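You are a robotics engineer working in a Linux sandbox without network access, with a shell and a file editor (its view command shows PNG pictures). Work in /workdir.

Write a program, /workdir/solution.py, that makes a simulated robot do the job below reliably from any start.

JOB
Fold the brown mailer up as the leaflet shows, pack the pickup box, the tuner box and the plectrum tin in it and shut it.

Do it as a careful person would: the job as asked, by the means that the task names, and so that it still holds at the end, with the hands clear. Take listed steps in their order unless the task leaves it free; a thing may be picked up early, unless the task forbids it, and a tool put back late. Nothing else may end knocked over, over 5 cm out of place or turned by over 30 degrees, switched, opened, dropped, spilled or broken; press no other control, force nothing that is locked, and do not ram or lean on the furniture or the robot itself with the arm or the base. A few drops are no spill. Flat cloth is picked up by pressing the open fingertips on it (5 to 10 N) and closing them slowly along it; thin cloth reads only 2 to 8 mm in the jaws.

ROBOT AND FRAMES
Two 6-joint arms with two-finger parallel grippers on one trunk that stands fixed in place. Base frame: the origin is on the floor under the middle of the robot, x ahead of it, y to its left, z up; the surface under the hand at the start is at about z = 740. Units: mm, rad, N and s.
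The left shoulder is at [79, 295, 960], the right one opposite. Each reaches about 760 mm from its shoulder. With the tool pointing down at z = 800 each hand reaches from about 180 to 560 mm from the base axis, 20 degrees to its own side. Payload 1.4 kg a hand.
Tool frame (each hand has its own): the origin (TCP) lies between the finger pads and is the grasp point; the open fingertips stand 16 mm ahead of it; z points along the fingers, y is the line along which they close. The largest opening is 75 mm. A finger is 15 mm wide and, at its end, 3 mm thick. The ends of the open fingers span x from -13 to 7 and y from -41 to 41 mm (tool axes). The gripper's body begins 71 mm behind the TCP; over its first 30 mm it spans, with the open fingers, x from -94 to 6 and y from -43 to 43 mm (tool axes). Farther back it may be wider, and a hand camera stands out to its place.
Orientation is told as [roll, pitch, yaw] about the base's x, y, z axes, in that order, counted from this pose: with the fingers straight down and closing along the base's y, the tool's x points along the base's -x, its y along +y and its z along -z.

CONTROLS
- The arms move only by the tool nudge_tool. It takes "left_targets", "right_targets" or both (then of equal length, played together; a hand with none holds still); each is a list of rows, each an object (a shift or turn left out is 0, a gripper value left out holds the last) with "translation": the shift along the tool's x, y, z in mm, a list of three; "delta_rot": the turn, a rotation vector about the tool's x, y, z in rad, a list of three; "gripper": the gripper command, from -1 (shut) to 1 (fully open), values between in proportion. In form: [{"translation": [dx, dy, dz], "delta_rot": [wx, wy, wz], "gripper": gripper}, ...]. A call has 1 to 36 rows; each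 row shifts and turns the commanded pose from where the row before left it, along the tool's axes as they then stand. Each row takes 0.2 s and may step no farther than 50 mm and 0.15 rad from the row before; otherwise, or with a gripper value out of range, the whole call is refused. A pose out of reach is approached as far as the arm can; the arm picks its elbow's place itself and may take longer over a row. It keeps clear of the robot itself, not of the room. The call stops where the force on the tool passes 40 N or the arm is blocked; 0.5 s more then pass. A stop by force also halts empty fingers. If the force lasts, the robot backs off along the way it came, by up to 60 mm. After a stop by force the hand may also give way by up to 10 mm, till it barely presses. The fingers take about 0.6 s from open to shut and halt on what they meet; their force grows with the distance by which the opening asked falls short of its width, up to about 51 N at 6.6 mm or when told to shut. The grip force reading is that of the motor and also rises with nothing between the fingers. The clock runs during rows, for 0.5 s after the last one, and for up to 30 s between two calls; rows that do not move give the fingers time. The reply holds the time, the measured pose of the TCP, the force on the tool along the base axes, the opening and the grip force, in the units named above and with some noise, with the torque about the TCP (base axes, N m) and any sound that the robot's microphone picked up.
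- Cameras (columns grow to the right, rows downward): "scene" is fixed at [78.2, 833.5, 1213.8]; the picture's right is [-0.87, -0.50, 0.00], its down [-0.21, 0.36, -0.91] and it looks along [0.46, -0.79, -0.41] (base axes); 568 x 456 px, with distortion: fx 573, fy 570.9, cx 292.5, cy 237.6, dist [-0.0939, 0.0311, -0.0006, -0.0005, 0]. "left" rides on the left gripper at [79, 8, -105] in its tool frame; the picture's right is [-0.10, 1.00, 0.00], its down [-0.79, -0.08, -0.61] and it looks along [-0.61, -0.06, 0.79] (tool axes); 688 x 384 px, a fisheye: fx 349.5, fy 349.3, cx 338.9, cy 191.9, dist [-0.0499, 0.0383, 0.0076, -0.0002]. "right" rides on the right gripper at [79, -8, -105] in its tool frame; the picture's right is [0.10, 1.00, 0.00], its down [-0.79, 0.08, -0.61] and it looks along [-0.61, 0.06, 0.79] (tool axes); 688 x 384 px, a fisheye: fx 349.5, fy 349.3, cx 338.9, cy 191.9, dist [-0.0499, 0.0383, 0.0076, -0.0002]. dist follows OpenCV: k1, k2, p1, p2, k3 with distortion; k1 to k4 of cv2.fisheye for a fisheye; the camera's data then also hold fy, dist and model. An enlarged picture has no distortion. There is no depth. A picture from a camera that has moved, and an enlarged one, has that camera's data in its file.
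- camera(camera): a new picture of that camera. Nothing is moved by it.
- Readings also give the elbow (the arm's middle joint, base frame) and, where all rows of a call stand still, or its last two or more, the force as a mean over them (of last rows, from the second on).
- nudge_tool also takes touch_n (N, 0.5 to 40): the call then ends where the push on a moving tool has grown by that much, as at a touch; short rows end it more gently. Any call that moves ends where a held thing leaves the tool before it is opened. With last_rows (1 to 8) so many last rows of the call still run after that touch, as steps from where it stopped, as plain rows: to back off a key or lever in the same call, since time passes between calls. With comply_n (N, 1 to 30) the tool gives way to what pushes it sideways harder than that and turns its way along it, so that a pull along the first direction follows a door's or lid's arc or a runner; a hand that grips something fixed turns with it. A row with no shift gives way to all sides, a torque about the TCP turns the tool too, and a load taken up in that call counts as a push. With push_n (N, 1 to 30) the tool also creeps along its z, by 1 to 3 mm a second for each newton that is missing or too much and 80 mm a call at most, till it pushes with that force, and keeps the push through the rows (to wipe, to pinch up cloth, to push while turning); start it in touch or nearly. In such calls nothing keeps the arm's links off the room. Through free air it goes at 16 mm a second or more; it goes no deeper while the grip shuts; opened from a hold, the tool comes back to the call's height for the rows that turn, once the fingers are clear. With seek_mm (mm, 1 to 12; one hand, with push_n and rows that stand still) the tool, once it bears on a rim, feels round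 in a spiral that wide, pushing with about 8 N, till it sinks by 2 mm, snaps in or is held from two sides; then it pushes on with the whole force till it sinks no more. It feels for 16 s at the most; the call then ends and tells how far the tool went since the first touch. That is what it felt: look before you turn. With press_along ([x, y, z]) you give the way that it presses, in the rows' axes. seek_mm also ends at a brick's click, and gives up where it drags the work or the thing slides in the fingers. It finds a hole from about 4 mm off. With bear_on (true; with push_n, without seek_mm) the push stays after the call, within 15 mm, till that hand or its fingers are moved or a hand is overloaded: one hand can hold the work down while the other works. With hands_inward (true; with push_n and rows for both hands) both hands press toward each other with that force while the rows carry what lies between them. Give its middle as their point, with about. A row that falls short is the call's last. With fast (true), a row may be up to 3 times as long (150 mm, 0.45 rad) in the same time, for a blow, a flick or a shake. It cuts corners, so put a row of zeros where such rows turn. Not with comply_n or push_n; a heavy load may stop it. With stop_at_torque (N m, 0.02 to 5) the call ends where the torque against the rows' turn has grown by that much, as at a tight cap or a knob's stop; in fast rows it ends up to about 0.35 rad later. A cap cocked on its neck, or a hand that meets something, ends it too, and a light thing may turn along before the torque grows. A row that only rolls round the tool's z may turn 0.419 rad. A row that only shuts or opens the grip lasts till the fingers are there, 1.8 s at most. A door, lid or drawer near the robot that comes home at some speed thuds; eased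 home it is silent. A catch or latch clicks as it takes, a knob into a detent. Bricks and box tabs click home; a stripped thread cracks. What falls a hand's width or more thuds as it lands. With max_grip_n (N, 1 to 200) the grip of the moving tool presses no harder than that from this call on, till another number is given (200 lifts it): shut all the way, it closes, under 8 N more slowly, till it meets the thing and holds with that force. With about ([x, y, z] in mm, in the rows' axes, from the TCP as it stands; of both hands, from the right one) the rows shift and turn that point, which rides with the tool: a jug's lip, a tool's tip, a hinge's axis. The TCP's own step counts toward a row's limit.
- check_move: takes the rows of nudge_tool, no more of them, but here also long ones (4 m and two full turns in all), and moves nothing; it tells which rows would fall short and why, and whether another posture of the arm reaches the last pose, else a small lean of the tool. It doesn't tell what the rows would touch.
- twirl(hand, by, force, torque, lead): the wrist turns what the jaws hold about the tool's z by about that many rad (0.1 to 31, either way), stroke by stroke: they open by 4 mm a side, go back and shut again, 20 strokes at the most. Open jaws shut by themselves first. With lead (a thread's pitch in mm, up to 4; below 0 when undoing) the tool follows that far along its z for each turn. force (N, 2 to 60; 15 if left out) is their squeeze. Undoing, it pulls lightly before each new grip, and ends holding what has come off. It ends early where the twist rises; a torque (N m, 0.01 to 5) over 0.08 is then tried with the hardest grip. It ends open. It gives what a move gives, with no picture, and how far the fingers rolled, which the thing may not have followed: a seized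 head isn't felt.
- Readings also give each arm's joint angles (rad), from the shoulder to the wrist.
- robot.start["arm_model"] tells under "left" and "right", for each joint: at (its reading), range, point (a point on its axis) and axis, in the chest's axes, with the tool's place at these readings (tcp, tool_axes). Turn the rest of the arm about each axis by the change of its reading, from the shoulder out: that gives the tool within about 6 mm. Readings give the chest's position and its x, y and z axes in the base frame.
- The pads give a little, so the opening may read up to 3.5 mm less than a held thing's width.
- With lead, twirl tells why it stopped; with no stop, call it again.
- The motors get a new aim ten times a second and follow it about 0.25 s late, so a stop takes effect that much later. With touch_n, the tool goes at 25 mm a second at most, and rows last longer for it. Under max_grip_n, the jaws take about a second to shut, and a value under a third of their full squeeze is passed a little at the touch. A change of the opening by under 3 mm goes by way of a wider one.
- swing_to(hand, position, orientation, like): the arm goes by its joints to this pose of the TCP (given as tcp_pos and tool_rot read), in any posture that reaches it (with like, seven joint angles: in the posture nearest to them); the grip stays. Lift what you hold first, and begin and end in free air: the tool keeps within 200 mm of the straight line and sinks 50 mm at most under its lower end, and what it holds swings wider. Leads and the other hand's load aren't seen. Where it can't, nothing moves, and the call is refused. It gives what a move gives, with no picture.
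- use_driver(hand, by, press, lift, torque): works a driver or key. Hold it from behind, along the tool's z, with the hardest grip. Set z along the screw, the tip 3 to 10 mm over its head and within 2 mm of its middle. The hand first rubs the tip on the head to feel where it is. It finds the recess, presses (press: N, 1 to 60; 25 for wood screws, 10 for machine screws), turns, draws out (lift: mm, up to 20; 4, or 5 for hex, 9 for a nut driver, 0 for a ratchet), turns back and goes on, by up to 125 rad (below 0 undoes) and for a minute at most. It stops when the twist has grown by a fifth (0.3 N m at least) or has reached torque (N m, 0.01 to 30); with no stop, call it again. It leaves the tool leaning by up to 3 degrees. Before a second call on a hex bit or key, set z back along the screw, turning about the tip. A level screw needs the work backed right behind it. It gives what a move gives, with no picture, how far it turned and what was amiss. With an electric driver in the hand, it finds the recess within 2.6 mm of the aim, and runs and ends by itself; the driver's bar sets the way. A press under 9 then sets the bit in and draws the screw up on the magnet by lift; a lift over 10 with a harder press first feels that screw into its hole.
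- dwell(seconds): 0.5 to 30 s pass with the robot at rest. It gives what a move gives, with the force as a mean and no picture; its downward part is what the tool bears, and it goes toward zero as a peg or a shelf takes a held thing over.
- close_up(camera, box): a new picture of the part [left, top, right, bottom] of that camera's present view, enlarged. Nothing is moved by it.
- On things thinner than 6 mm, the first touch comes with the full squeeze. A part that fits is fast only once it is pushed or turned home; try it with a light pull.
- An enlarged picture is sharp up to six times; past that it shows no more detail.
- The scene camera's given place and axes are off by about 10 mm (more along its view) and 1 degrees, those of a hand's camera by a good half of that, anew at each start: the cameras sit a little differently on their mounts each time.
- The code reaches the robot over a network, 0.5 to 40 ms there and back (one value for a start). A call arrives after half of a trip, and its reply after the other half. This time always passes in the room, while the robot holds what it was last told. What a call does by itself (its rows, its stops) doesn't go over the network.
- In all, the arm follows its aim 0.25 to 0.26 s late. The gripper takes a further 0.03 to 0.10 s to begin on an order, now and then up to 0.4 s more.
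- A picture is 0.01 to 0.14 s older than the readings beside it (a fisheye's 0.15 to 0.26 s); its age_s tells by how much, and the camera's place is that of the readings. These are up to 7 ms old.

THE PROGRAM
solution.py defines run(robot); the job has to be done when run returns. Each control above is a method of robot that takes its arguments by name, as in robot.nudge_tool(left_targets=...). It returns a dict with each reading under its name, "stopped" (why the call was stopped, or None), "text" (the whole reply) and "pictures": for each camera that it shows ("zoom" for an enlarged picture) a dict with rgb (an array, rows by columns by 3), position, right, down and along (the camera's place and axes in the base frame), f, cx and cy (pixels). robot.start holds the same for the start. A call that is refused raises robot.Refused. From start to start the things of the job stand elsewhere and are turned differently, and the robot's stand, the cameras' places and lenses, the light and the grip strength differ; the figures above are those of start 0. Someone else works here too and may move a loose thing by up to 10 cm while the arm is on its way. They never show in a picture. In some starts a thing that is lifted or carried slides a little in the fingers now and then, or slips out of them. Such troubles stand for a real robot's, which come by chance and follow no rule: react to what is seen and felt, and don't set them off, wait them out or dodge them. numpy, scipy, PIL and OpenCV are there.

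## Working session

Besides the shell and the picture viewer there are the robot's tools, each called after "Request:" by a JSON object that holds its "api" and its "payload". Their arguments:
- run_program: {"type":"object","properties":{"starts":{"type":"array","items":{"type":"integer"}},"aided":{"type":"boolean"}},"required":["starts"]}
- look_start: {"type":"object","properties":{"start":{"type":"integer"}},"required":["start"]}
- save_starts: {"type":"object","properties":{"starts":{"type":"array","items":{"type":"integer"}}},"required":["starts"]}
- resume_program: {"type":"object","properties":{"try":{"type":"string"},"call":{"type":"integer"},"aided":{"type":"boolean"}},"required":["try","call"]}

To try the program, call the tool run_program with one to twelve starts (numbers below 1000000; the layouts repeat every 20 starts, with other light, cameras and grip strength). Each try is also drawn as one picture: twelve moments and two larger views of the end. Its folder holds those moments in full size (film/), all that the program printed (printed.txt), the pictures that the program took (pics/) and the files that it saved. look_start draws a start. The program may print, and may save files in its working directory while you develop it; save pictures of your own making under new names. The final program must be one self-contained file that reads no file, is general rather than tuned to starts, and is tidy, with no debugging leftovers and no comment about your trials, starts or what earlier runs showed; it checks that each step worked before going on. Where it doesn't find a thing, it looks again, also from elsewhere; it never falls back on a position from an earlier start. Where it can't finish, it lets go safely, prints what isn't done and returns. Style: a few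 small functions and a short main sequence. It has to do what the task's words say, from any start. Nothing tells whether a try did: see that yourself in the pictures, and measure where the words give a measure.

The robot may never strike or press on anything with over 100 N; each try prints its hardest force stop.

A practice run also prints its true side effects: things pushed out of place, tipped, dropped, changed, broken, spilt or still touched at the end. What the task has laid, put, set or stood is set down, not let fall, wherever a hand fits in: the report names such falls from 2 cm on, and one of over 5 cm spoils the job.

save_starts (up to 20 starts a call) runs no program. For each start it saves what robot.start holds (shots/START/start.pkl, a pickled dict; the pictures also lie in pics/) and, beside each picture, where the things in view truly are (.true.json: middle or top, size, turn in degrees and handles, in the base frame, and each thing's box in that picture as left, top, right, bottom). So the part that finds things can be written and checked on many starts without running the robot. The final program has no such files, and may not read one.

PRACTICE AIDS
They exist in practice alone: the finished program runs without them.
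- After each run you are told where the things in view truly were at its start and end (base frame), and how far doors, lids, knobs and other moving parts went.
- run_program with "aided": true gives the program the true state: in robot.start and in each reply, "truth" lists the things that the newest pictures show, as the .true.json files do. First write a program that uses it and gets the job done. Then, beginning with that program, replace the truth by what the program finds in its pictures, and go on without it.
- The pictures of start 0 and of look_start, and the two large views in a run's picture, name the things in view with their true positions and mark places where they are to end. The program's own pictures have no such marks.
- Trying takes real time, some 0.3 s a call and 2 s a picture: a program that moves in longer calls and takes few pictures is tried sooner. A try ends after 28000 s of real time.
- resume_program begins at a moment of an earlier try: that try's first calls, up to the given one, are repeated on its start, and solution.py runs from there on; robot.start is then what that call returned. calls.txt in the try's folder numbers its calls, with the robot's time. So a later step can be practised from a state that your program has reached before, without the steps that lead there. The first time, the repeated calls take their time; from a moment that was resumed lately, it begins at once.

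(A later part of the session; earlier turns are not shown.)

```bash
cd /workdir && cat src/d_blank.py src/e_fold.py
```

```text
# ---------------------------------------------------------------- the flat blank

OUTLINE = [(-119, 12), (-119, 85), (-117, 87), (-115.5, 109), (-101, 132), (-58.5, 132), (-54.5, 128), (-52.5, 133),
           (-52.5, 156), (-48.3, 157), (-45.5, 229), (45.5, 229), (48.3, 157), (52.5, 156), (52.5, 133), (54.5, 128),
           (58.5, 132), (101, 132), (115.5, 109), (117, 87), (123, 80), (127.5, 97), (140.5, 115), (163, 135.5),
           (191, 135.5), (211, 77.5), (218.9, 77.5), (221, 72.3), (263, 72.3), (275, 66), (280.5, 55), (280.5, 0)]
CREASES = [((-51.5, 0), (-51.5, 80)), ((51.5, 0), (51.5, 80)), ((119.3, 0), (119.3, 72)), ((218.9, 0), (218.9, 68)),
           ((-48, 88), (-16, 88)), ((48, 88), (16, 88)), ((60, 85), (112, 85)), ((-60, 85), (-112, 85)),
           ((128, 77.1), (205, 77.1))]
STEP_FILTER = vec(-1, -1, -1, -1, -1, -.5, 0, .5, 1, 1, 1, 1, 1) / 5.5
LINE_FILTER = vec(1, 1, .6, 0, -.6, -1.2, -1.6, -1.2, -.6, 0, .6, 1, 1) / 5.2


def spread(segments, spacing, height):
    """Points spread along level segments, and the normals to their left."""
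    points, normals = [], []
    for a, b in np.array(list(segments), float):
        count = int(np.linalg.norm(b - a) // spacing)
        for k in range(count):
            points.append([*a + (b - a) * (k + .5) / count, height])
            normals.append(np.cross((0, 0, 1), [*unit(b - a), 0]))
    return np.array(points), np.array(normals)


def along(segments):
    """Points along segments of the blank's left half and of its mirror image, and their normals."""
    return [np.vstack([half, half * [1, -1, 1]]) for half in spread(segments, 6, 3)]


EDGE_POINTS, EDGE_NORMALS = along(zip(OUTLINE, OUTLINE[1:]))
CREASE_POINTS, CREASE_NORMALS = along(CREASES)


def search_blank(view):
    """Likely places (x, y, yaw) of the flat blank, best first: its outline is less warm than the wood."""
    xs, ys = np.arange(-150, 900, 4), np.arange(-520, 540, 4)
    top = view.sample(view.browns()[0], grid(xs, ys, TABLE + 3))
    slopes = [cv2.GaussianBlur(np.nan_to_num(np.clip(g, -.03, .03)), (0, 0), 1.3) for g in np.gradient(top)]
    found = []
    for yaw in range(-51, 52, 3):
        R = turn((0, 0, 1), yaw)
        cells = np.round(EDGE_POINTS @ R.T / 4).astype(int)
        score = sum(n[0] * slopes[0][82 + i:166 + i, 76 + j:188 + j] + n[1] * slopes[1][82 + i:166 + i, 76 + j:188 + j]
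                    for (i, j, _), n in zip(cells, EDGE_NORMALS @ R.T))
        i, j = np.unravel_index(score.argmax(), score.shape)
        found.append((score[i, j], xs[82 + i], ys[76 + j], yaw))
    return [place[1:] for place in sorted(found, reverse=True)[:3]]


def fit_blank(view, box, reaches=(16, 12, 8, 5, 3, 3)):
    """The camera's pose in the box's axes, from the blank's edges and creases, and how many points agree."""
    warmth, light = view.browns()
    points, normals = np.vstack([EDGE_POINTS, CREASE_POINTS]), np.vstack([EDGE_NORMALS, CREASE_NORMALS])
    tangents, is_edge = np.cross((0, 0, 1), normals), np.arange(len(points)) < len(EDGE_POINTS)
    guess, x = inverse(box) @ view.pose, np.zeros(6)
    for reach in reaches:
        pose, across = guess @ offset(x), np.arange(-reach - 3, reach + 3.1, .5)
        strips = (points[:, None, None] + normals[:, None, None] * across[:, None, None]
                  + tangents[:, None, None] * vec(-2, 0, 2)[:, None])
        windows = [np.lib.stride_tricks.sliding_window_view(view.sample(image, strips, pose).mean(2), 13, 1)
                   for image in (warmth, light)]
        shifts, good = peaks(np.where(is_edge[:, None], windows[0] @ STEP_FILTER, windows[1] @ LINE_FILTER), .015)
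        if good.sum() < 30:
            return pose, 0
        seen = (points + normals * (shifts / 2 - reach)[:, None])[good]
        px = view.pixels(seen, pose)
        way = (view.pixels(seen + tangents[good], pose) - px)[:, ::-1] * [-1, 1]
        way /= np.linalg.norm(way, axis=1)[:, None]
        fit = least_squares(lambda x: np.r_[((view.pixels(points[good], guess @ offset(x)) - px) * way).sum(1),
                                            x / vec(40, 40, 40, .15, .15, .15)],
                            x, loss='cauchy', f_scale=reach / 5, x_scale=vec(1, 1, 1, .003, .003, .003))
        x = fit.x
    return guess @ offset(x), int((abs(fit.fun[:-6]) < 1).sum())


def peaks(responses, least):
    """Where each row peaks, between its samples, and whether that peak can be trusted."""
    rows, filled = np.arange(len(responses)), np.nan_to_num(responses)
    best = filled.argmax(1)
    k = np.clip(best, 1, filled.shape[1] - 2)
    before, top, after = filled[rows, k - 1], filled[rows, k], filled[rows, k + 1]
    good = (np.isfinite(responses).mean(1) > .7) & (top > least) & (k == best)
    return k + (before - after) / np.minimum(before + after - 2 * top, -1e-6) / 2, good


def flat_place(T):
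    return vec(*T[:2, 3], np.degrees(np.arctan2(T[1, 0], T[0, 0])))


def sight_blank(view, guess=None):
    """The camera's pose in the box's axes, or None if the flat blank is not made out."""
    pose, agreeing = fit_blank(view, guess) if guess is not None else (None, 0)
    if agreeing < 170:
        pose, agreeing = max((fit_blank(view, on_table(*place)) for place in search_blank(view)), key=lambda f: f[1])
    note('sight', agreeing)
    return pose if agreeing >= 170 else None


def adjust(rig, sights, box):
    """Fit both arms' errors and the blank's place to all sights; gives the blank's frame and each sight's miss."""
    def misses(x):
        errors, box = {LEFT: x[:18], RIGHT: x[18:36]}, on_table(*x[36:])
        moves = [inverse(box @ seen) @ view.arm.true_camera(view.joints, view.given, errors[view.arm.side])
                 for view, seen in sights]
        return np.array([np.r_[apply(T, (0, 0, 200)) - (0, 0, 200), 150 * rotvec(T[:3, :3])] for T in moves]) * 2

    spread = np.tile(Arm.SPREAD, 2)
    x = np.r_[rig[LEFT].errors, rig[RIGHT].errors, flat_place(box)]
    x = least_squares(lambda x: np.r_[misses(x).ravel(), x[:36] / spread], x, loss='soft_l1', f_scale=2,
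                      x_scale=np.r_[spread, 10, 10, 2], ftol=1e-4).x
    rig[LEFT].errors, rig[RIGHT].errors = x[:18], x[18:36]
    return on_table(*x[36:]), np.linalg.norm(misses(x), axis=1) / 2


def parked(side):
    return frame(pointing((0, 0, -1), (-1, 0, 0)), (300, 300 * side, 985)), 75


def survey_poses(side, box):
    """Varied poses from which a hand's camera sees the middle of the blank."""
    target = apply(box, (40, 0, 0))
    for ahead, inward, roll, distance in ((0, 5, 0, 200), (-12, 10, -35, 150), (-5, 40, 0, 170), (25, 30, 30, 170),
                                          (20, 35, 90, 170), (0, 5, 70, 130), (30, -5, 10, 130)):
        R = turn((1, 0, 0), -side * inward) @ turn((0, 1, 0), -ahead) @ turn((0, 0, 1), -side * roll) @ parked(side)[0][:3, :3]
        T = tool(target, R, vec(15, 0, 0) + distance * vec(-.25, 0, .97))
        T[:3, 3] = np.maximum(T[:3, 3], (285, -np.inf, TABLE + 85))
        yield T


def calibrate(rig):
    """Look at the flat blank from many sides, learn the arms' errors from it and give its frame."""
    rig.move({side: [parked(side)] for side in NAME})
    sights, box = [], None
    for side in NAME:
        overview = frame(pointing((0, -.1 * side, -1), (-1, 0, 0)), (340, 70 * side, 965))
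        rig.go(side, overview, rest=1)
        view = rig.look(side)
        seen = sight_blank(view)
        if seen is not None:
            sights.append((view, seen))
            box = adjust(rig, sights, view.pose @ inverse(seen))[0]
        for T in survey_poses(side, box):
            if rig[side].reaches(T) and rig.go(side, T, rest=1):
                view = rig.look(side)
                seen = sight_blank(view, box)
                if seen is not None:
                    sights.append((view, seen))
        box, misses = adjust(rig, sights, box)
        middle = apply(box, grid(np.arange(-45, 110, 5), np.arange(-70, 70, 5), 3))
        rig[side].card = np.nanmedian([[view.sample(image, middle) for image in (view.warmth, view.redness)]
                                       for view, _ in sights if view.arm.side == side], (0, 2, 3))
        note('cal', flat_place(box), misses, np.degrees(rig[side].errors[:6]), rig[side].errors[6:9], rig[side].errors[12:15])
        rig.go(side, parked(side))
    return box


# ---------------------------------------------------------------- folding

CARD = 3.0
DOWN, FREE = vec(0, 0, -1), np.zeros(3)


def leaning(side, inward=0, ahead=0, camera=(-1, 0, 0)):
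    """Tool axes (box axes) for a hand on one side, its fingers slanting inward and toward the lid."""
    return pointing(vec(np.tan(np.radians(ahead)), -side * np.tan(np.radians(inward)), -1), vec(*camera) * (1, side, 1))


def lowest_tip(R, opening):
    """The corner of the fingertips that is nearest to the table."""
    corners = vec(*[(x, y * (opening / 2 + 2), 16) for x in (-7, 3) for y in (-1, 1)])
    heights = corners @ R[2]
    return corners[heights < heights.min() + .5].mean(0)


def lowest_pad(R, opening):
    """The lowest point of the edge that ends the lower finger's pad."""
    corners = vec(*[(x, y * opening / 2, 16) for x in (-7, 3) for y in (-1, 1)])
    heights = corners @ R[2]
    return corners[heights < heights.min() + .5].mean(0)


class Crease:
    """A hinge in the box's axes: its middle, the way that its panel runs when unfolded, and the way that it rises."""

    def __init__(self, middle, flat, rising=(0, 0, 1)):
        self.middle, self.flat, self.rising = vec(*middle), vec(*flat), vec(*rising)

    def along(self, angle):
        return self.flat * cos(angle) + self.rising * sin(angle)

    def at(self, angle, reach, v=0, behind=CARD / 2):
        """A point on the panel's outer face, shifted by v to the left."""
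        return self.middle + reach * self.along(angle) - behind * self.along(angle + 90) + (0, v, 0)

    def force(self, angle, onward):
        return onward * self.along(angle + 90)

    def turned(self, box, angle):
        """The move of the room that turns the panel by an angle."""
        return box @ hinge(self.middle, np.cross(self.flat, self.rising), angle) @ inverse(box)


FRONT, BACK = Crease((-51.5, 0, 1.5), (-1, 0, 0)), Crease((51.5, 0, 1.5), (1, 0, 0))


class Hand:
    """A hand that works on the box with one point of its fingers, in the box's axes."""

    def __init__(self, rig, side, box, R, point=TIP):
        self.rig, self.side, self.box, self.R, self.point = rig, side, box, R, vec(*point)

    def at(self, place, force=FREE, R=None):
        return self.box @ tool(vec(*place), self.R if R is None else R, self.point), self.box[:3, :3] @ force

    def go(self, *path, **options):
        return self.rig.go(self.side, *path, **options)

    @property
    def place(self):
        return apply(inverse(self.box) @ self.rig[self.side].pose, self.point)


def hold_down(rig, side, box, place, inward=25, ahead=0, opening=0, force=21, brace=FREE, entry=None):
    """Press the fingertips on the card, so that the other hand can work on it; gives the way out again.

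    With an entry the hand comes down at that u, leaning away from the lid, whose top edge its wrist would meet.
    """
    R = leaning(side, inward, ahead, (0, 1, 0))
    tilted, over = (R, place) if entry is None else (leaning(side, inward, 16, (0, 1, 0)), (entry, place[1]))
    hand = Hand(rig, side, box, R, lowest_tip(R, opening))
    way = [(*hand.at((*over, 105), R=tilted), 0), (*hand.at((*over, 16), R=tilted), 0), (*hand.at((*place, 13)), opening)]
    hand.go(*way)
    hand.go(hand.at((*place, CARD - 1)), force * DOWN, force * DOWN + brace, step=10, tag='hold')
    return side, way[::-1]


def let_up(rig, hold):
    side, way = hold
    rig.go(side, FREE, step=12)
    rig.go(side, way[0], step=12)
    rig.go(side, *way[1:])


def carry(rig, side, moves, **options):
    """Take the hand through moves of the room, each counted from where the hand is now."""
    start = rig[side].goal
    return rig.go(side, *[move @ start for move in moves], **options)


def stand_by(rig, side, box):
    """Bring a working hand out to the side of the box."""
    rig.go(side, box @ tool(vec(-45, side * 195, 130), leaning(side, 25, 10)), free=True)


def set_crease(rig):
    """A crease that is kept bent for a while springs back less."""
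    rig.take(rig.robot.dwell(seconds=25))


def pinch_panel(rig, side, box, u, root, length, top):
    """Take hold of a flat panel's outer edge: one fingertip pushes against the edge and rises, lets go and slides under."""
    inward, edge = vec(0, -side, 0), vec(u, side * (root + length), 0)
    crease = Crease((u, side * root, CARD / 2), -inward)
    for lean, margin in ((45, 6), (50, 9), (42, 9), (48, 12)):
        R, start = leaning(side, lean), edge - margin * inward
        hand = Hand(rig, side, box, R, lowest_pad(R, 24))
        hand.go((*hand.at(start + (0, 0, 50)), 24), hand.at(start + (0, 0, 10)))
        hand.go(hand.at(start), 5 * DOWN, step=8)
        hand.go(2 * DOWN, hand.at(edge, 2 * DOWN + 3 * inward), hand.at(edge, 3 * DOWN + 8 * inward), step=1.5, tag='in')
        hand.go(*[hand.at(crease.at(angle, length, behind=0), np.interp(angle, (30, 60), (8, 4)) * inward)
                  for angle in np.linspace(0, top, 5)], step=6, tag='pried')
        hand.go(FREE, hand.at(crease.at(top, length + 15, side * top * .6)), hand.at(start + (0, 0, 6)), step=15, tag='let')
        hand.go(hand.at(edge + 20 * inward + (0, 0, 6)), hand.at(crease.at(45, length - 20)), step=8)
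        hand.point = TIP
        hand.go((*hand.at(crease.at(45, length - 20, behind=0), R=leaning(side, 45)), 0), step=3, rest=2, tag='pinch')
        if rig[side].width > 1:
            return
    raise Failed('a flat panel could not be lifted')


def pinch_wing(rig, side, box):
    holder = hold_down(rig, -side, frame(p=apply(box, (150, -side * 50, 0))), (0, 0), ahead=10, opening=20, force=22)
    pinch_panel(rig, side, box, 177, 77.1, 58.4, 35)
    let_up(rig, holder)


def start_walls(rig, side, box):
    """With a wing in the hand, bend the front and the back wall so far that a finger fits under each."""
    holder = hold_down(rig, -side, box, (-72, -side * 40), opening=20, force=18)
    carry(rig, side, [FRONT.turned(box, -angle) for angle in (10, 20, 30, 40, 28, 16)], step=20, tag='front')
    let_up(rig, holder)
    carry(rig, side, [FRONT.turned(box, angle) for angle in (8, 16)], step=20)
    holder = hold_down(rig, -side, box, (-25, -side * 30), opening=20)
    carry(rig, side, [BACK.turned(box, angle) for angle in (15, 30, 45, 58, 70)], step=20, tag='back')
    set_crease(rig)
    carry(rig, side, [BACK.turned(box, angle) for angle in (-14, -28)], step=20, tag='eased')
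    let_up(rig, holder)


def fold_back(rig, side, box, angles):
    """Push the back wall far over with the fingers' straight edge, so that it springs back to upright."""
    def at(angle, reach, v, force=0):
        return hand.at(BACK.at(angle, reach, side * v), BACK.force(angle, force))

    holder = hold_down(rig, -side, box, (-31, 0), inward=20, ahead=44)
    hand, start = Hand(rig, side, box, leaning(side, 45), (4, 0, 16)), min(angles['back'] - 7, 55)
    hand.go((*at(start + 8, 110, 185), 0), at(start, 105, 160), at(start + 1, 105, 110), step=25, tag='under')
    stages = ((40, 105, 90, .5), (54, 100, 72, 1), (66, 88, 66, 1.3), (80, 68, 66, 2), (95, 56, 66, 2.5), (110, 55, 66, 3),
              (125, 55, 66, 3.5), (143, 55, 66, 6))
    hand.go(*[at(*stage) for stage in stages if stage[0] > start + 3], step=12, rest=3, tag='back')
    set_crease(rig)
    hand.go(*[at(angle, 55, 66) for angle in (136, 113, 90, 68)], hand.at(BACK.at(66, 55, side * 190) + (0, 0, 50)), step=20, tag='off')
    let_up(rig, holder)


def fold_front(rig, side, box):
    """Hook a finger under the front wall's edge and push the wall far over."""
    holder = hold_down(rig, -side, box, (29, -side * 8), inward=40, force=22, brace=vec(-3, 0, 0), entry=0)
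    R = leaning(side, 30, 20, (0, 1, 0))
    hand = Hand(rig, side, box, R)

    def at(angle, reach, opening, v, force=FREE):
        hand.point = lowest_pad(R, opening)
        return *hand.at(FRONT.at(angle, reach, side * v), force), opening

    hand.go((*hand.at((-100, side * 110, 110)), 60), at(30, 85, 60, 24), at(4, 76, 60, 24))
    hand.go(at(4, 63, 60, 24, vec(4, 0, 0)), at(12, 61, 60, 24, vec(5, 0, 1)), at(25, 58, 55, 24, vec(5, 0, 1)),
            at(45, 55, 45, 30, vec(4, 0, 1)), step=8, tag='a45')
    hand.go(*[at(angle, 53, 24, v, FRONT.force(angle, force)) for angle, v, force in ((70, 48, 2.5), (95, 64, 2.5), (120, 70, 3), (143, 70, 6))],
            step=12, rest=3, tag='front')
    set_crease(rig)
    hand.go(at(135, 55, 24, 70), at(110, 58, 30, 70), at(90, 60, 30, 70), at(78, 62, 30, 70), at(78, 110, 30, 70), step=20, tag='off')
    let_up(rig, holder)


def hold_open(rig, side, box):
    """Hold the floor down with open fingers, which also keep the front and back walls from leaning in."""
    return hold_down(rig, side, box, (0, side * 34), inward=30, opening=56, entry=4)


def hold_wall(rig, side, box, angles):
    """Grip the front wall, stand it upright and press the box down by it; gives the way out again."""
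    hand, u = Hand(rig, side, box, leaning(side, 42, 0, (0, 1, 0))), FRONT.at(angles['front'], 50)[0] + 3
    hand.go((*hand.at((u, side * 80, 115)), 56), hand.at((u, side * 40, 44)), step=30)
    hand.go((*hand.at((-56, side * 40, 44)), 24), (*hand.at((-51.5, side * 40, 44)), 0), step=6, rest=2, tag='grip')
    if rig[side].width < 1:
        raise Failed('the front wall is not in the fingers')
    hand.go(22 * DOWN, step=10, tag='hold')
    return side, [(*hand.at((-54, side * 40, 44)), 36), hand.at((-56, side * 80, 115))]


def ear_hand(rig, side, box, wall):
    return Hand(rig, side, box, leaning(side, 33, 12, (-.25, -1, 0)) if wall is FRONT else leaning(side, 35, 0, (-.1, -1, 0)))


def fold_ear(rig, side, box, wall, lean=66):
    """Push an ear round till it points into the box. The wall gives way to the push, first inward, then outward."""
    def ear(tilt):
        return Crease(wall.at(tilt, 32, side * 85, 0), (0, side, 0), wall.along(tilt + 90))

    hand, flat = ear_hand(rig, side, box, wall), ear(min(lean, 66))
    hand.go((*hand.at(flat.at(0, 85, behind=22) + (0, 0, 50)), 0), hand.at(flat.at(0, 60, behind=22) + (0, 0, 15)),
            hand.at(flat.at(0, 33, behind=20) + (0, 0, 8)), step=30)
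    stages = ((10, 84, 1), (40, 86, 1.5), (70, 85, 1.7), (100, 78, 2), (125, 70, 2.5), (142, 64, 3.5))
    hand.go(*[hand.at(ear(tilt).at(angle, 33, behind=4), ear(tilt).force(angle, force)) for angle, tilt, force in stages], step=10, rest=2, tag='ear')
    set_crease(rig)
    hand.go(*[hand.at(ear(tilt).at(angle, 34, behind=4)) for angle, tilt in ((130, 66), (100, 70), (75, 70), (60, 70))],
            hand.at(ear(70).at(55, 34, side * 60, 4) + (0, 0, 30)), step=20, tag='off')


def fold_side(rig, side, box, angles):
    """Raise a side against the ears, roll its inner wall over them and squeeze it home."""
    outer = Crease((-26, side * 88, 1.5), (0, side, 0))
    if angles[NAME[side] + ' outer'] < 20:
        pinch_panel(rig, side, box, -26, 135, 94, 60)
        carry(rig, side, [outer.turned(box, angle) for angle in (15, 30, 45)], step=20, tag='carried')
        rig.go(side, 30, backed(rig[side].goal, 45), step=15, tag='released')
    hand = Hand(rig, side, box, leaning(side, 45), (0, 0, 16))
    hand.go((*hand.at(outer.at(45, 185)), 0), hand.at(outer.at(15, 160)), hand.at(outer.at(15, 100)), step=25, tag='under')
    hand.go(*[hand.at(outer.at(angle, 60, behind=4), outer.force(angle, 1.5), leaning(side, 45, ahead)) for angle, ahead in ((40, 10), (60, 20))], step=12, tag='s60')
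    hand.go(*[hand.at(outer.at(angle, 60, behind=4), outer.force(angle, force), leaning(side, 40, 28)) for angle, force in ((75, 2), (90, 3))], step=12, tag='s90')
    inner = Crease((-3, side * 85, 71), (0, 0, 1), (0, -side, 0))

    def at(angle, reach, opening, force, inward=0):
        hand.R = leaning(side, inward, 33)
        hand.point = vec(-2, -side * opening / 2, 16)
        return *hand.at(inner.at(angle, reach, behind=5), inner.force(angle, force)), opening

    hand.go(*[at(*stage) for stage in ((0, 48, 0, 1.5, 35), (30, 48, 30, 1.5, 20), (60, 48, 60, 2, 5), (90, 48, 68, 2), (110, 48, 62, 2),
                                       (130, 48, 48, 2), (150, 42, 32, 1), (165, 32, 20, 0))], step=10, tag='rolled')
    lock_side(rig, side, box)


def lock_side(rig, side, box):
    """Squeeze the double wall near its top and rock the hand, which drags the inner wall down till its tab clicks."""
    hand, top = Hand(rig, side, box, leaning(side, 0, 33), (0, 0, 10)), vec(-8, side * 84.5, 59)
    hand.go((*hand.at(top), 16), step=6, tag='top')
    hand.go(5, rest=2, tag='squeeze'); ang(rig, side, 'squeezed')
    for lean in (-12, -18, -24):
        hand.go(hand.at(top, 2 * DOWN, leaning(side, lean, 33)), step=4, tag='x'); ang(rig, side, f'lean{lean}')
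    hand.go(FREE, 30, step=10); ang(rig, side, 'open')
    hand.point = TIP
    hand.go(hand.at((-8, side * 84.5, 95)), 0, step=20)
    hand.go(hand.at((-8, side * 83, 71)), 10 * DOWN, step=6, tag='pressed'); ang(rig, side, 'pressed')
    hand.go(FREE, hand.at((-20, side * 84.5, 110)), step=15, tag='off'); ang(rig, side, 'off')


def flatten_wing(rig, side, box, angles):
    """Squeeze a wing flat with the lid, and stand the back wall upright by it."""
    def at(angle, out, behind):
        R = turn((0, 1, 0), angle - 90).T @ leaning(side, 45, 0, (0, -1, 0))
        return hand.at(BACK.at(angle, 112 + out, side * (70 + out), behind), R=R)

    hand, start = Hand(rig, side, box, None), np.clip(angles['back'] + 5, 65, 85)
    hand.go((*at(start, 75, -12), 75), at(start, 0, -12), step=30, tag='around')
    hand.go((*at(88, 0, 0), 20), (*at(92, 0, 0), 0), step=8, rest=2, tag='flat')
    rig.take(rig.robot.dwell(seconds=15))
    hand.go((*at(86, 0, 0), 40), at(86, 75, 0), step=20, tag='off')
```

```bash
cd /workdir && cat src/f_things.py src/g_lid.py src/h_handling.py
```

```text
# ---------------------------------------------------------------- the things

THINGS = {'pickup box': (90, 44, 18), 'tuner box': (64, 46, 17), 'plectrum tin': (59, 39, 16)}
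COMPASS = vec(*[(cos(angle), sin(angle), 0) for angle in range(0, 360, 15)])


def coloured(view, name):
    """Where a picture surely shows a thing's colour (blue, yellow, red), and how unlike that colour each pixel is."""
    w, r = view.tints()
    sure, unlike = {'pickup box': ((w < -.75) & (r < -.34), np.clip(w, -.6, 0)),
                    'tuner box': ((w - 2 * r > .35) & (w > .3), np.clip(2 * r - w, -.7, -.05)),
                    'plectrum tin': ((r > .3) & (r > 1.2 * w + .1), np.clip(.5 * w - r, -.35, -.03) * 2)}[name]
    return cv2.morphologyEx(sure.astype('u1'), cv2.MORPH_CLOSE, np.ones((5, 5))), unlike.astype('f4')


def corners(size):
    return vec(*[(a / 2, b / 2, c) for a in (-1, 1) for b in (-1, 1) for c in (0, 1)]) * size


def sight_thing(view, name, level=0):
    """Fit a thing's outline to each patch of its colour; gives the best as (the share of the outline seen, frame)."""
    size, eye, best = THINGS[name], view.pose[:3, 3], (0, None)
    sure, unlike = coloured(view, name)

    def on_top(points):
        return eye + (points - eye) * ((TABLE + level + size[2] - eye[2]) / (points[:, 2:] - eye[2]))

    def shape(x):
        return on_top(apply(on_table(*x), corners(size)) + (0, 0, level))

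    def fit(x, normals, spans):
        return least_squares(lambda x: (shape(x) @ normals.T).max(0) - spans, x, loss='cauchy', ftol=1e-3)

    for contour in cv2.findContours(sure, cv2.RETR_EXTERNAL, cv2.CHAIN_APPROX_SIMPLE)[0]:
        hull = cv2.convexHull(contour)
        rays = view.rays(hull[:, 0])
        if cv2.contourArea(hull) < 250 or rays[:, 2].max() > -.3:
            continue
        spans = (on_top(eye + rays) @ COMPASS.T).max(0) + 1.5
        found = min((fit([*(spans @ COMPASS / 12)[:2], yaw], COMPASS, spans) for yaw in (0, 60, 120)), key=lambda f: f.cost)
        for reach in (8, 5, 3):
            ring = cv2.convexHull(shape(found.x)[:, :2].astype('f4'), clockwise=True)[:, 0]
            points, normals = spread(zip(ring, np.roll(ring, -1, 0)), 4, TABLE + level + size[2])
            strips = points[:, None] + normals[:, None] * np.arange(-reach - 3, reach + 3.1, .5)[:, None]
            shifts, good = peaks(np.lib.stride_tricks.sliding_window_view(view.sample(unlike, strips), 13, 1) @ STEP_FILTER, .15)
            if good.sum() < 12:
                break
            found = fit(found.x, normals[good], ((points * normals).sum(1) + shifts / 2 - reach)[good])
        else:
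            best = max(best, ((abs(found.fun) < 2).sum() / len(points), on_table(*found.x) @ frame(p=(0, 0, level))), key=lambda b: b[0])
    return best


def outside(T, size, points):
    """How far points are from a thing, seen from above."""
    return np.linalg.norm(np.maximum(abs(apply(inverse(T), points)[..., :2]) - vec(*size[:2]) / 2, 0), axis=-1)


class Room:
    """The table: how much room each cell has before something that is neither wood nor card nor one of the things."""
    CELLS = grid(np.arange(100, 900, 5), np.arange(-700, 700, 5), TABLE)

    def __init__(self, views, box, things):
        votes = np.zeros(self.CELLS.shape[:2])
        for view in views:
            w, r = view.tints()
            brown = np.where((abs(w - .15) < .25) & (abs(r - .45 * w) < .1), 1, -1.5).astype('f4') * view.clear()
            for name, T in things.items():
                cv2.fillConvexPoly(brown, cv2.convexHull(view.pixels(apply(T, corners(THINGS[name]) * 1.15)).astype('i4')), .1)
            steep = (view.pose[2, 3] - TABLE) / np.linalg.norm(self.CELLS - view.pose[:3, 3], axis=2)
            votes += np.nan_to_num(view.sample(brown, self.CELLS)) * steep ** 3
        labels = cv2.connectedComponents(cv2.morphologyEx((votes > 0).astype('u1'), cv2.MORPH_OPEN, np.ones((7, 7))))[1]
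        free = labels == self.at(box[:3, 3], labels)
        self.room = 5 * (distance_transform_edt(free) - distance_transform_edt(~free))

    def at(self, points, values=None):
        index = np.clip(np.round((points - self.CELLS[0, 0])[..., :2] / 5).astype(int), 0, np.subtract(self.CELLS.shape[:2], 1))
        return (self.room if values is None else values)[index[..., 0], index[..., 1]]

    def lane(self):
        """The y at which to fold: near the robot's middle, with room for a hand at either end of the blank."""
        ys = np.arange(-90, 91, 5)
        ends = grid(np.arange(310, 430, 10), vec(-345, -290, -240, 240, 290), TABLE)
        return max(ys, key=lambda y: np.minimum([self.at(ends + (0, y - more, 0)).min() for more in (0, 30)], 5) @ (1, .4) - .2 * abs(y - 20))


# ---------------------------------------------------------------- the lid

LEAN = 84
LID = Crease(BACK.at(LEAN, 67.8, behind=0), (1, 0, 0))


def flap_crease(lid):
    return Crease(LID.at(lid, 99.6, behind=0), LID.along(lid), LID.along(lid + 90))


def wing_crease(side):
    return Crease(LID.at(LEAN, 50, side * 77.1, 0), (0, side, 0), LID.along(LEAN + 90))


SLANT = 65


def lid_hand(rig, side, box):
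    """A hand that comes at the lid's edge from the side, one finger in front of the lid and one behind."""
    return Hand(rig, side, box, turn((0, 1, 0), 90 - LEAN) @ leaning(side, SLANT, 0, (0, 1, 0)))


def grip_edge(hand, place):
    """Slip the open fingers over an edge and shut them."""
    pose = hand.at(place)[0]
    hand.go((backed(pose, 105), 60), pose, step=30, free=True)
    hand.go(20, 0, rest=2, tag='gripped')
    if hand.rig[hand.side].width < 1:
        raise Failed('the card is not in the fingers')


def hold_lid(rig, side, box):
    grip_edge(lid_hand(rig, side, box), LID.at(LEAN, 46, side * 68, 0))


def hold_rim(rig, side, box):
    """Press the box down by a side wall's top edge, which lies between the fingertips; gives the way out again."""
    hand = Hand(rig, side, box, leaning(side, 60))
    hand.point = vec(-2, np.sign(hand.R[2, 1]) * 6, 16)
    way = [(*hand.at((0, side * 135, 110)), 12), hand.at((0, side * 95, 77))]
    hand.go(*way, step=30, free=True)
    hand.go(hand.at((0, side * 81, 75)), hand.at((0, side * 81, 69)), box[:3, :3] @ (0, -3 * side, -22), step=6, tag='hold')
    hand.go((), push_n=20, bear_on=True, press_along=(-rig[side].pose[2, :3]).tolist(), tag='bear')
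    return side, way[::-1]


def crease_flap(rig, side, box):
    """Grip the flap and break in the lid's crease and its own."""
    flap, hand = flap_crease(LEAN), lid_hand(rig, side, box)
    grip_edge(hand, flap.at(0, 24, side * 46, 0))
    held = rig[side].goal
    for lid, angle, force in ((84, 25, -2), (84, 55, -2), (78, 90, -3), (100, 60, 1), (115, 45, 2), (126, 40, 3), (118, 42, 0), (109, 44, 0)):
        hand.go((LID.turned(box, lid - LEAN) @ flap.turned(box, angle) @ held, box[:3, :3] @ LID.force(lid, force)), step=15, tag=f'c{lid}')
    hand.go(44, backed(rig[side].goal, 75), step=25, tag='let go')


def fingertip(hand, opening, front=True):
    """The end of the pad of the finger that is nearer to the robot, or of the other one."""
    return vec(0, np.sign(hand.R[0, 1]) * (-1 if front else 1) * opening / 2, 16)


def wing_grip(rig, side, box, angle, opening, force=0, behind=3, reach=38):
    """The waypoint with the front fingertip on a wing's outer face."""
    wing, hand = wing_crease(side), lid_hand(rig, side, box)
    hand.point = fingertip(hand, opening)
    return *hand.at(wing.at(angle, reach, 0, behind), wing.force(angle, force)), opening


def fold_wing(rig, side, box, angles):
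    """Break in a wing's crease, push the wing round with one finger, then squeeze it toward the lid with both."""
    if angles[NAME[side] + ' wing'] < 25:
        grip_edge(lid_hand(rig, side, box), wing_crease(side).at(0, 20, behind=0))
        carry(rig, side, [wing_crease(side).turned(box, angle) for angle in (15, 30, 45, 60, 45, 32)], step=15, tag='bent')
        rig.go(side, 44, backed(rig[side].goal, 65), step=25, tag='let go')
    rig.go(side, wing_grip(rig, side, box, 0, 40, behind=15, reach=90), wing_grip(rig, side, box, 0, 40, behind=12), step=30, free=True, tag='behind')
    rig.go(side, *[wing_grip(rig, side, box, angle, opening, 1.2 * (angle < 130), 6 if angle < 60 else 2)
                   for angle, opening in ((40, 45), (70, 55), (100, 52), (120, 42), (140, 31), (160, 17))], step=10, tag='round')
    rig.go(side, (*wing_grip(rig, side, box, 175, 7)[:2], 0), step=5, rest=2, tag='squeezed')
    note('   N', rig.reply[NAME[side] + '_grasp_force'])


def leave_wings(rig, box):
    rig.move({side: [wing_grip(rig, side, box, angle, opening) for angle, opening in ((140, 33), (110, 50), (80, 55))]
              + [wing_grip(rig, side, box, 80, 55, behind=60)] for side in NAME}, step=15, tag='off')


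def shut_lid(rig, side, box):
    """Lead the flap in with one finger and the lid down with the other, while the other hand backs the box."""
    hand = Hand(rig, side, box, None)

    def on_flap(lid, angle, reach, ahead, opening, force=0, behind=2):
        hand.R = leaning(side, 32, ahead, (0, 1, 0))
        hand.point, flap = fingertip(hand, opening), flap_crease(lid)
        return *hand.at(flap.at(angle, reach, 0, behind), flap.force(angle, force)), opening

    def on_lid(lid, reach, ahead, opening, force=0, behind=2):
        hand.R = leaning(side, 32, ahead, (0, 1, 0))
        hand.point = fingertip(hand, opening, False)
        return *hand.at(LID.at(lid, reach, 0, behind), LID.force(lid, force)), opening

    above = on_flap(106, 44, 54, 0, 74, behind=18)
    hand.go((frame(p=box[:3, 1] * side * 110) @ above[0], 74), above, step=30, free=True, tag='above')
    for lid, angle, ahead, force in ((118, 50, 0, .7), (128, 62, 4, 1), (132, 78, 8, 1.6), (134, 94, 12, 2.3), (136, 108, 14, 2.8), (140, 114, 16, 3)):
        hand.go(on_flap(lid, angle, 47, ahead, 74, force), step=8, tag=f's{lid}')
    push = box[:3, :3] @ vec(2, 0, -3)
    hand.go(on_flap(142, 114, 46, 19, 57, 3), (*on_flap(148, 114, 46, 24, 55), push), (*on_flap(155, 113, 45, 30, 54), push), step=3, tag='in')
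    shot(rig, 'in', (0, 0, 90), 110)
    hand.go(on_lid(160, 54, 15, 66, 4), step=6, tag='off flap')
    hand.go(on_lid(168, 55, 3, 74, 4), on_lid(180, 58, 0, 74, 6), step=8, tag='pressed')
    hand.go(on_lid(180, 58, 0, 74, behind=100), step=15, tag='off')


# ---------------------------------------------------------------- moving the things

WORK_X = 382


class Bench:
    """What is known of the table: the room on it, the things' frames, and the mailer's frame and angles."""

    def __init__(self, rig, box):
        self.box, self.angles, self.things = box, dict.fromkeys(PANELS, 0), {}
        views = []
        for x, y, ahead in ((300, 120, -8), (420, 120, 15), (420, 230, 15), (330, 230, 0)):
            rig.move({side: [(frame(leaning(side, 0, ahead), (x, side * y, 965)), 75)] for side in NAME}, rest=1)
            views += [rig.look(side) for side in NAME]
        for name in THINGS:
            share, T = max((sight_thing(view, name) for view in views), key=lambda sight: sight[0])
            self.things[name] = T if share > .55 else search_thing(rig, name, 0)
        self.room = Room(views, box, self.things)
        self.lane = self.room.lane()
        self.station = on_table(WORK_X, self.lane, 0)

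    def look(self, rig, *sides):
        """Bring the given hands, or both, to where they see the mailer, and find its place and angles anew."""
        sides = sides or NAME
        place = np.maximum(self.box[:3, 3] + (-50, 0, 165), (290, -np.inf, 0))
        rig.move({side: [tool(place + (0, side * 170, 0), leaning(side, 30, 18)), 75] for side in sides}, free=True, rest=1)
        self.box, self.angles = sight_mailer(rig, [rig.look(side) for side in sides], self.box, self.angles)

    def crowding(self, name, points):
        """How deep points of a hand would be in what stands around a thing."""
        height = np.clip(2 * (15 - self.room.at(points)), -100, 120)
        for other, T in self.things.items():
            if other != name:
                height = np.maximum(height, 30 - 3 * outside(T, THINGS[other], points))
        if self.angles['back'] > 45:
            height = np.maximum(height, 250 - 10 * outside(self.box @ frame(p=(10, 0, 0)), (140, 270), points))
        return np.clip(height + TABLE - points[:, 2], 0, 40).max()


def search_thing(rig, name, lane):
    """Look for a thing from one place after another."""
    for x, y, ahead in ((330, 240, 0), (420, 250, 15), (300, 240, -10), (330, 330, 0), (430, 330, 20)):
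        rig.move({side: [(frame(leaning(side, 5, ahead), (x, lane + side * y, 965)), 75)] for side in NAME}, rest=1)
        share, T = max((sight_thing(rig.look(side), name) for side in NAME), key=lambda sight: sight[0])
        if share > .55:
            return T
    raise Failed(f'the {name} is not to be seen')


def spun(T, degrees):
    return T @ frame(turn((0, 0, 1), degrees))


class Grasp:
    """A hold on a thing: across its width, or after an odd number of quarter turns its length, with the fingers slanting."""

    def __init__(self, name, side, quarters, askew, slant):
        self.name, self.side, self.quarters, self.askew, self.slant = name, side, quarters, askew, slant
        self.width = THINGS[name][1 - quarters % 2]
        self.opening = min(75, self.width + 22 + abs(askew) / 2)
        self.packs = quarters % 2 == 0 and 10 < slant < 35
        R = leaning(side, 0, slant)
        self.hold = frame(R, (*-(R @ (-5, 0, 10))[:2], 3.5 - (R @ lowest_tip(R, 0))[2]))

    def pose(self, T, askew=0):
        return spun(T, 90 * self.quarters + askew) @ self.hold

    def cost(self, bench, T, askew=0):
        pose = self.pose(T, askew)
        return (bench.crowding(self.name, apply(pose, np.vstack(hand_shape(self.opening)))) + abs(self.slant - 12) / 8 + abs(askew) / 3
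                + 3 * pose[0, 0] + 2 * (self.quarters % 2) + 8 * (self.side * (T[1, 3] - bench.box[1, 3]) < 0))

    def is_kept(self, rig):
        return abs(rig[self.side].width - self.width) < 7

    def in_reach(self, rig, T, askew=0):
        pose = self.pose(T, askew)
        return rig[self.side].reaches(backed(pose, 90), frame(p=(0, 0, 35)) @ pose, frame(p=(6, 0, 0)) @ pose)


def grasps(rig, bench, name, penalty):
    """The holds on a thing that are in reach, best first."""
    T = bench.things[name]
    holds = [Grasp(name, side, quarters, askew, slant) for side in NAME for quarters in range(4) for askew in (0, -18, 18)
             for slant in (0, 12, 22, 32, 42) if THINGS[name][1 - quarters % 2] + abs(askew) < 66]
    holds.sort(key=lambda hold: hold.cost(bench, T, hold.askew) + penalty * (not hold.packs))
    return (hold for hold in holds if hold.in_reach(rig, T, hold.askew))


def keep_out(bench, wing=None):
    """Distance of each cell from where the mailer and the hands will come low over the table."""
    work, outline = bench.station, [(u, v, 0) for u, v in mirrored(OUTLINE)]
    zones = [apply(work, corners((length, 2 * v, 0))[[0, 2, 6, 4]] + (u, 0, 0)) for u, length, v in ((-15, 100, 290), (5, 220, 190), (75, 350, 160))]
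    if wing:
        zones += [apply(blend(bench.box, flat_station(bench), share), outline) for share in np.linspace(0, 1, 6)]
        zones += [apply(bench.box, corners((90, 100, 0))[[0, 2, 6, 4]] + (195, wing * 130, 0))]
        zones += [apply(work, corners((190, 458, 0))[[0, 2, 6, 4]] - (40, 0, 0))]
    mask = np.ones(Room.CELLS.shape[:2], 'u1')
    for zone in zones:
        cv2.fillPoly(mask, [np.round((zone - Room.CELLS[0, 0])[:, 1::-1] / 5).astype('i4')], 0)
    return 5 * (distance_transform_edt(mask) - distance_transform_edt(1 - mask))


def flat_station(bench):
    """Where the blank is laid square to the robot: no nearer to the leaflet than need be."""
    return on_table(np.clip(bench.box[0, 3], 300, 345), bench.lane, 0)


def footprint(name, T):
    size = THINGS[name]
    return apply(T, grid(np.linspace(-.5, .5, 5) * size[0], np.linspace(-.5, .5, 3) * size[1], 0).reshape(-1, 3))


def free_spot(rig, bench, hold, spare):
    """A place out of the way at which a held thing can be put down, and later be taken for packing."""
    name, here = hold.name, bench.things[hold.name]

    def merit(T):
        points = footprint(name, T)
        gaps = [outside(other, THINGS[key], points).min() - 14 for key, other in bench.things.items() if key != name]
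        margin = min(bench.room.at(points).min() - 10, bench.room.at(points, spare).min(), *gaps)
        return min(margin, 20) - np.linalg.norm(T[:2, 3] - here[:2, 3]) / 50 - 3 * abs(T[1, 0])

    spots = [on_table(x, bench.lane + hold.side * v, yaw) for x in range(290, 640, 10) for v in range(150, 420, 10) for yaw in (0, 45, 90, 135)]
    spots = [spun(T, half) for T in sorted(spots, key=merit, reverse=True)[:250] for half in (0, 180)]
    spots.sort(key=lambda T: hold.cost(bench, T) / 2 - merit(T))
    for T in spots:
        if hold.in_reach(rig, T) and any(Grasp(name, hold.side, q, 0, slant).in_reach(rig, T) for q in (0, 2) for slant in (12, 25)):
            return T
    raise Failed(f'there is no room to put the {name} aside')


def pry_side(rig, box):
    """The side whose wing is better within reach."""
    def miss(side):
        pose = box @ tool(vec(180, side * 141, 50), leaning(side, 45))
        return rig[side].joints_for(pose, rig[side].at)[1] + pose[0, 3] / 10
    return min(NAME, key=miss)


def beside(bench, side, R=None):
    """A pose beside the mailer, at which a hand may turn freely."""
    return frame(leaning(side) if R is None else R, (335, bench.lane + side * 260, TABLE + 135))


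def still_there(rig, bench, side, name):
    """Look at a thing from nearby and note its place; False if that is not where it was."""
    before = bench.things[name]
    share, T = sight_thing(rig.look(side), name)
    note('   sight', name, share * 100., flat_place(T) if share else '', truthing(name))
    if share < .55:
        T = search_thing(rig, name, bench.lane)
    T = bench.things[name] = min((T, spun(T, 180)), key=lambda T: gap(T, before)[1])
    return share >= .55 and np.less(gap(T, before), (12, .2)).all()


def pick(rig, bench, name, penalty):
    """Take a thing up; gives the hold. One that will not do for packing counts as worse by the penalty."""
    for _ in range(6):
        hold = next(grasps(rig, bench, name, penalty), None)
        if hold is None:
            raise Failed(f'the {name} is out of reach')
        side, pose = hold.side, hold.pose(bench.things[name], hold.askew)
        note('pick', name, side, hold.quarters, hold.askew, hold.slant, hold.cost(bench, bench.things[name], hold.askew))
        rig.move({side: [(beside(bench, side), hold.opening), beside(bench, side, pose[:3, :3])], -side: [parked(-side)]})
        for distance in (90, 45):
            rig.go(side, backed(hold.pose(bench.things[name], hold.askew), distance), free=True)
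            if not still_there(rig, bench, side, name):
                break
        else:
            T = bench.things[name]
            rig.go(side, hold.pose(T, hold.askew), step=10)
            rig.go(side, 0, rest=2, tag='grasped')
            hold.hold[::2, 3] = (inverse(spun(T, 90 * hold.quarters + hold.askew)) @ rig[side].pose)[::2, 3]
            if hold.is_kept(rig):
                carry(rig, side, [frame(p=(0, 0, 38))], step=15, tag='lifted')
                if hold.is_kept(rig):
                    return hold
        rig.go(side, hold.opening, backed(pose, 90), beside(bench, side, pose[:3, :3]))
    raise Failed(f'the {name} could not be taken up')


def set_down(rig, hold, pose):
    """Lower a held thing till it bears, let it go and draw the fingers back a little."""
    rig.go(hold.side, pose, 3 * DOWN, step=6, tag='set')
    rig.go(hold.side, FREE, hold.width + 9, rest=2)
    rig.go(hold.side, backed(pose, 30), step=10, tag='left')


def put_aside(rig, bench, hold, spare):
    side, spot = hold.side, free_spot(rig, bench, hold, spare)
    ends = [spun(bench.things[hold.name], 90 * hold.quarters + hold.askew), spun(spot, 90 * hold.quarters)]
    way = [frame(p=(0, 0, 38)) @ T @ hold.hold for T in (on_table(*np.mean([flat_place(T) for T in ends], 0)), ends[1])]
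    rig.go(side, *way, step=25, free=True, tag='aside')
    pose = hold.pose(spot)
    if hold.is_kept(rig):
        set_down(rig, hold, pose)
    bench.things[hold.name] = spot
    rig.go(side, (backed(pose, 90), 75), rest=1)
    still_there(rig, bench, side, hold.name)
    rig.go(side, beside(bench, side, pose[:3, :3]), beside(bench, side))


def put_in(rig, bench, hold, level):
    """Bring a thing into the mailer from the front and set it down at a level; True if it is then seen there."""
    def at(u, v, w, ahead):
        R = turn((0, 1, 0), -ahead) @ turn((0, 0, 1), -90 * side)
        return bench.box @ tool(vec(u, side * v, w), R, vec(0, 0, THINGS[hold.name][2] / 2)) @ hold.hold

    side, here = hold.side, rig[hold.side].goal
    way = [beside(bench, side), at(-35, 190, 110, 15), at(-25, 70, 105, 20), at(0, 0, 95, 20)]
    rig.go(side, backed(here, 50), beside(bench, side, here[:3, :3]), *way, step=30, free=True, tag='over')
    if hold.is_kept(rig):
        rig.go(side, at(10, 0, max(50, level + 25), 16), step=10, free=True, tag='in')
        set_down(rig, hold, at(13, 0, level + 10, 12))
        rig.go(side, at(8, 0, level + 55, 16), step=15)
    rig.go(side, way[-1], (at(-20, 10, 125, 20), 75), step=25, rest=1)
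    share, T = sight_thing(rig.look(side), hold.name, level)
    note('   packed', hold.name, share * 100., flat_place(inverse(bench.box) @ T) if share else '', truthing(hold.name))
    rig.go(side, *way[-2::-1])
    return share > .3 and outside(bench.box, (70, 110), T[:3, 3]) == 0
```

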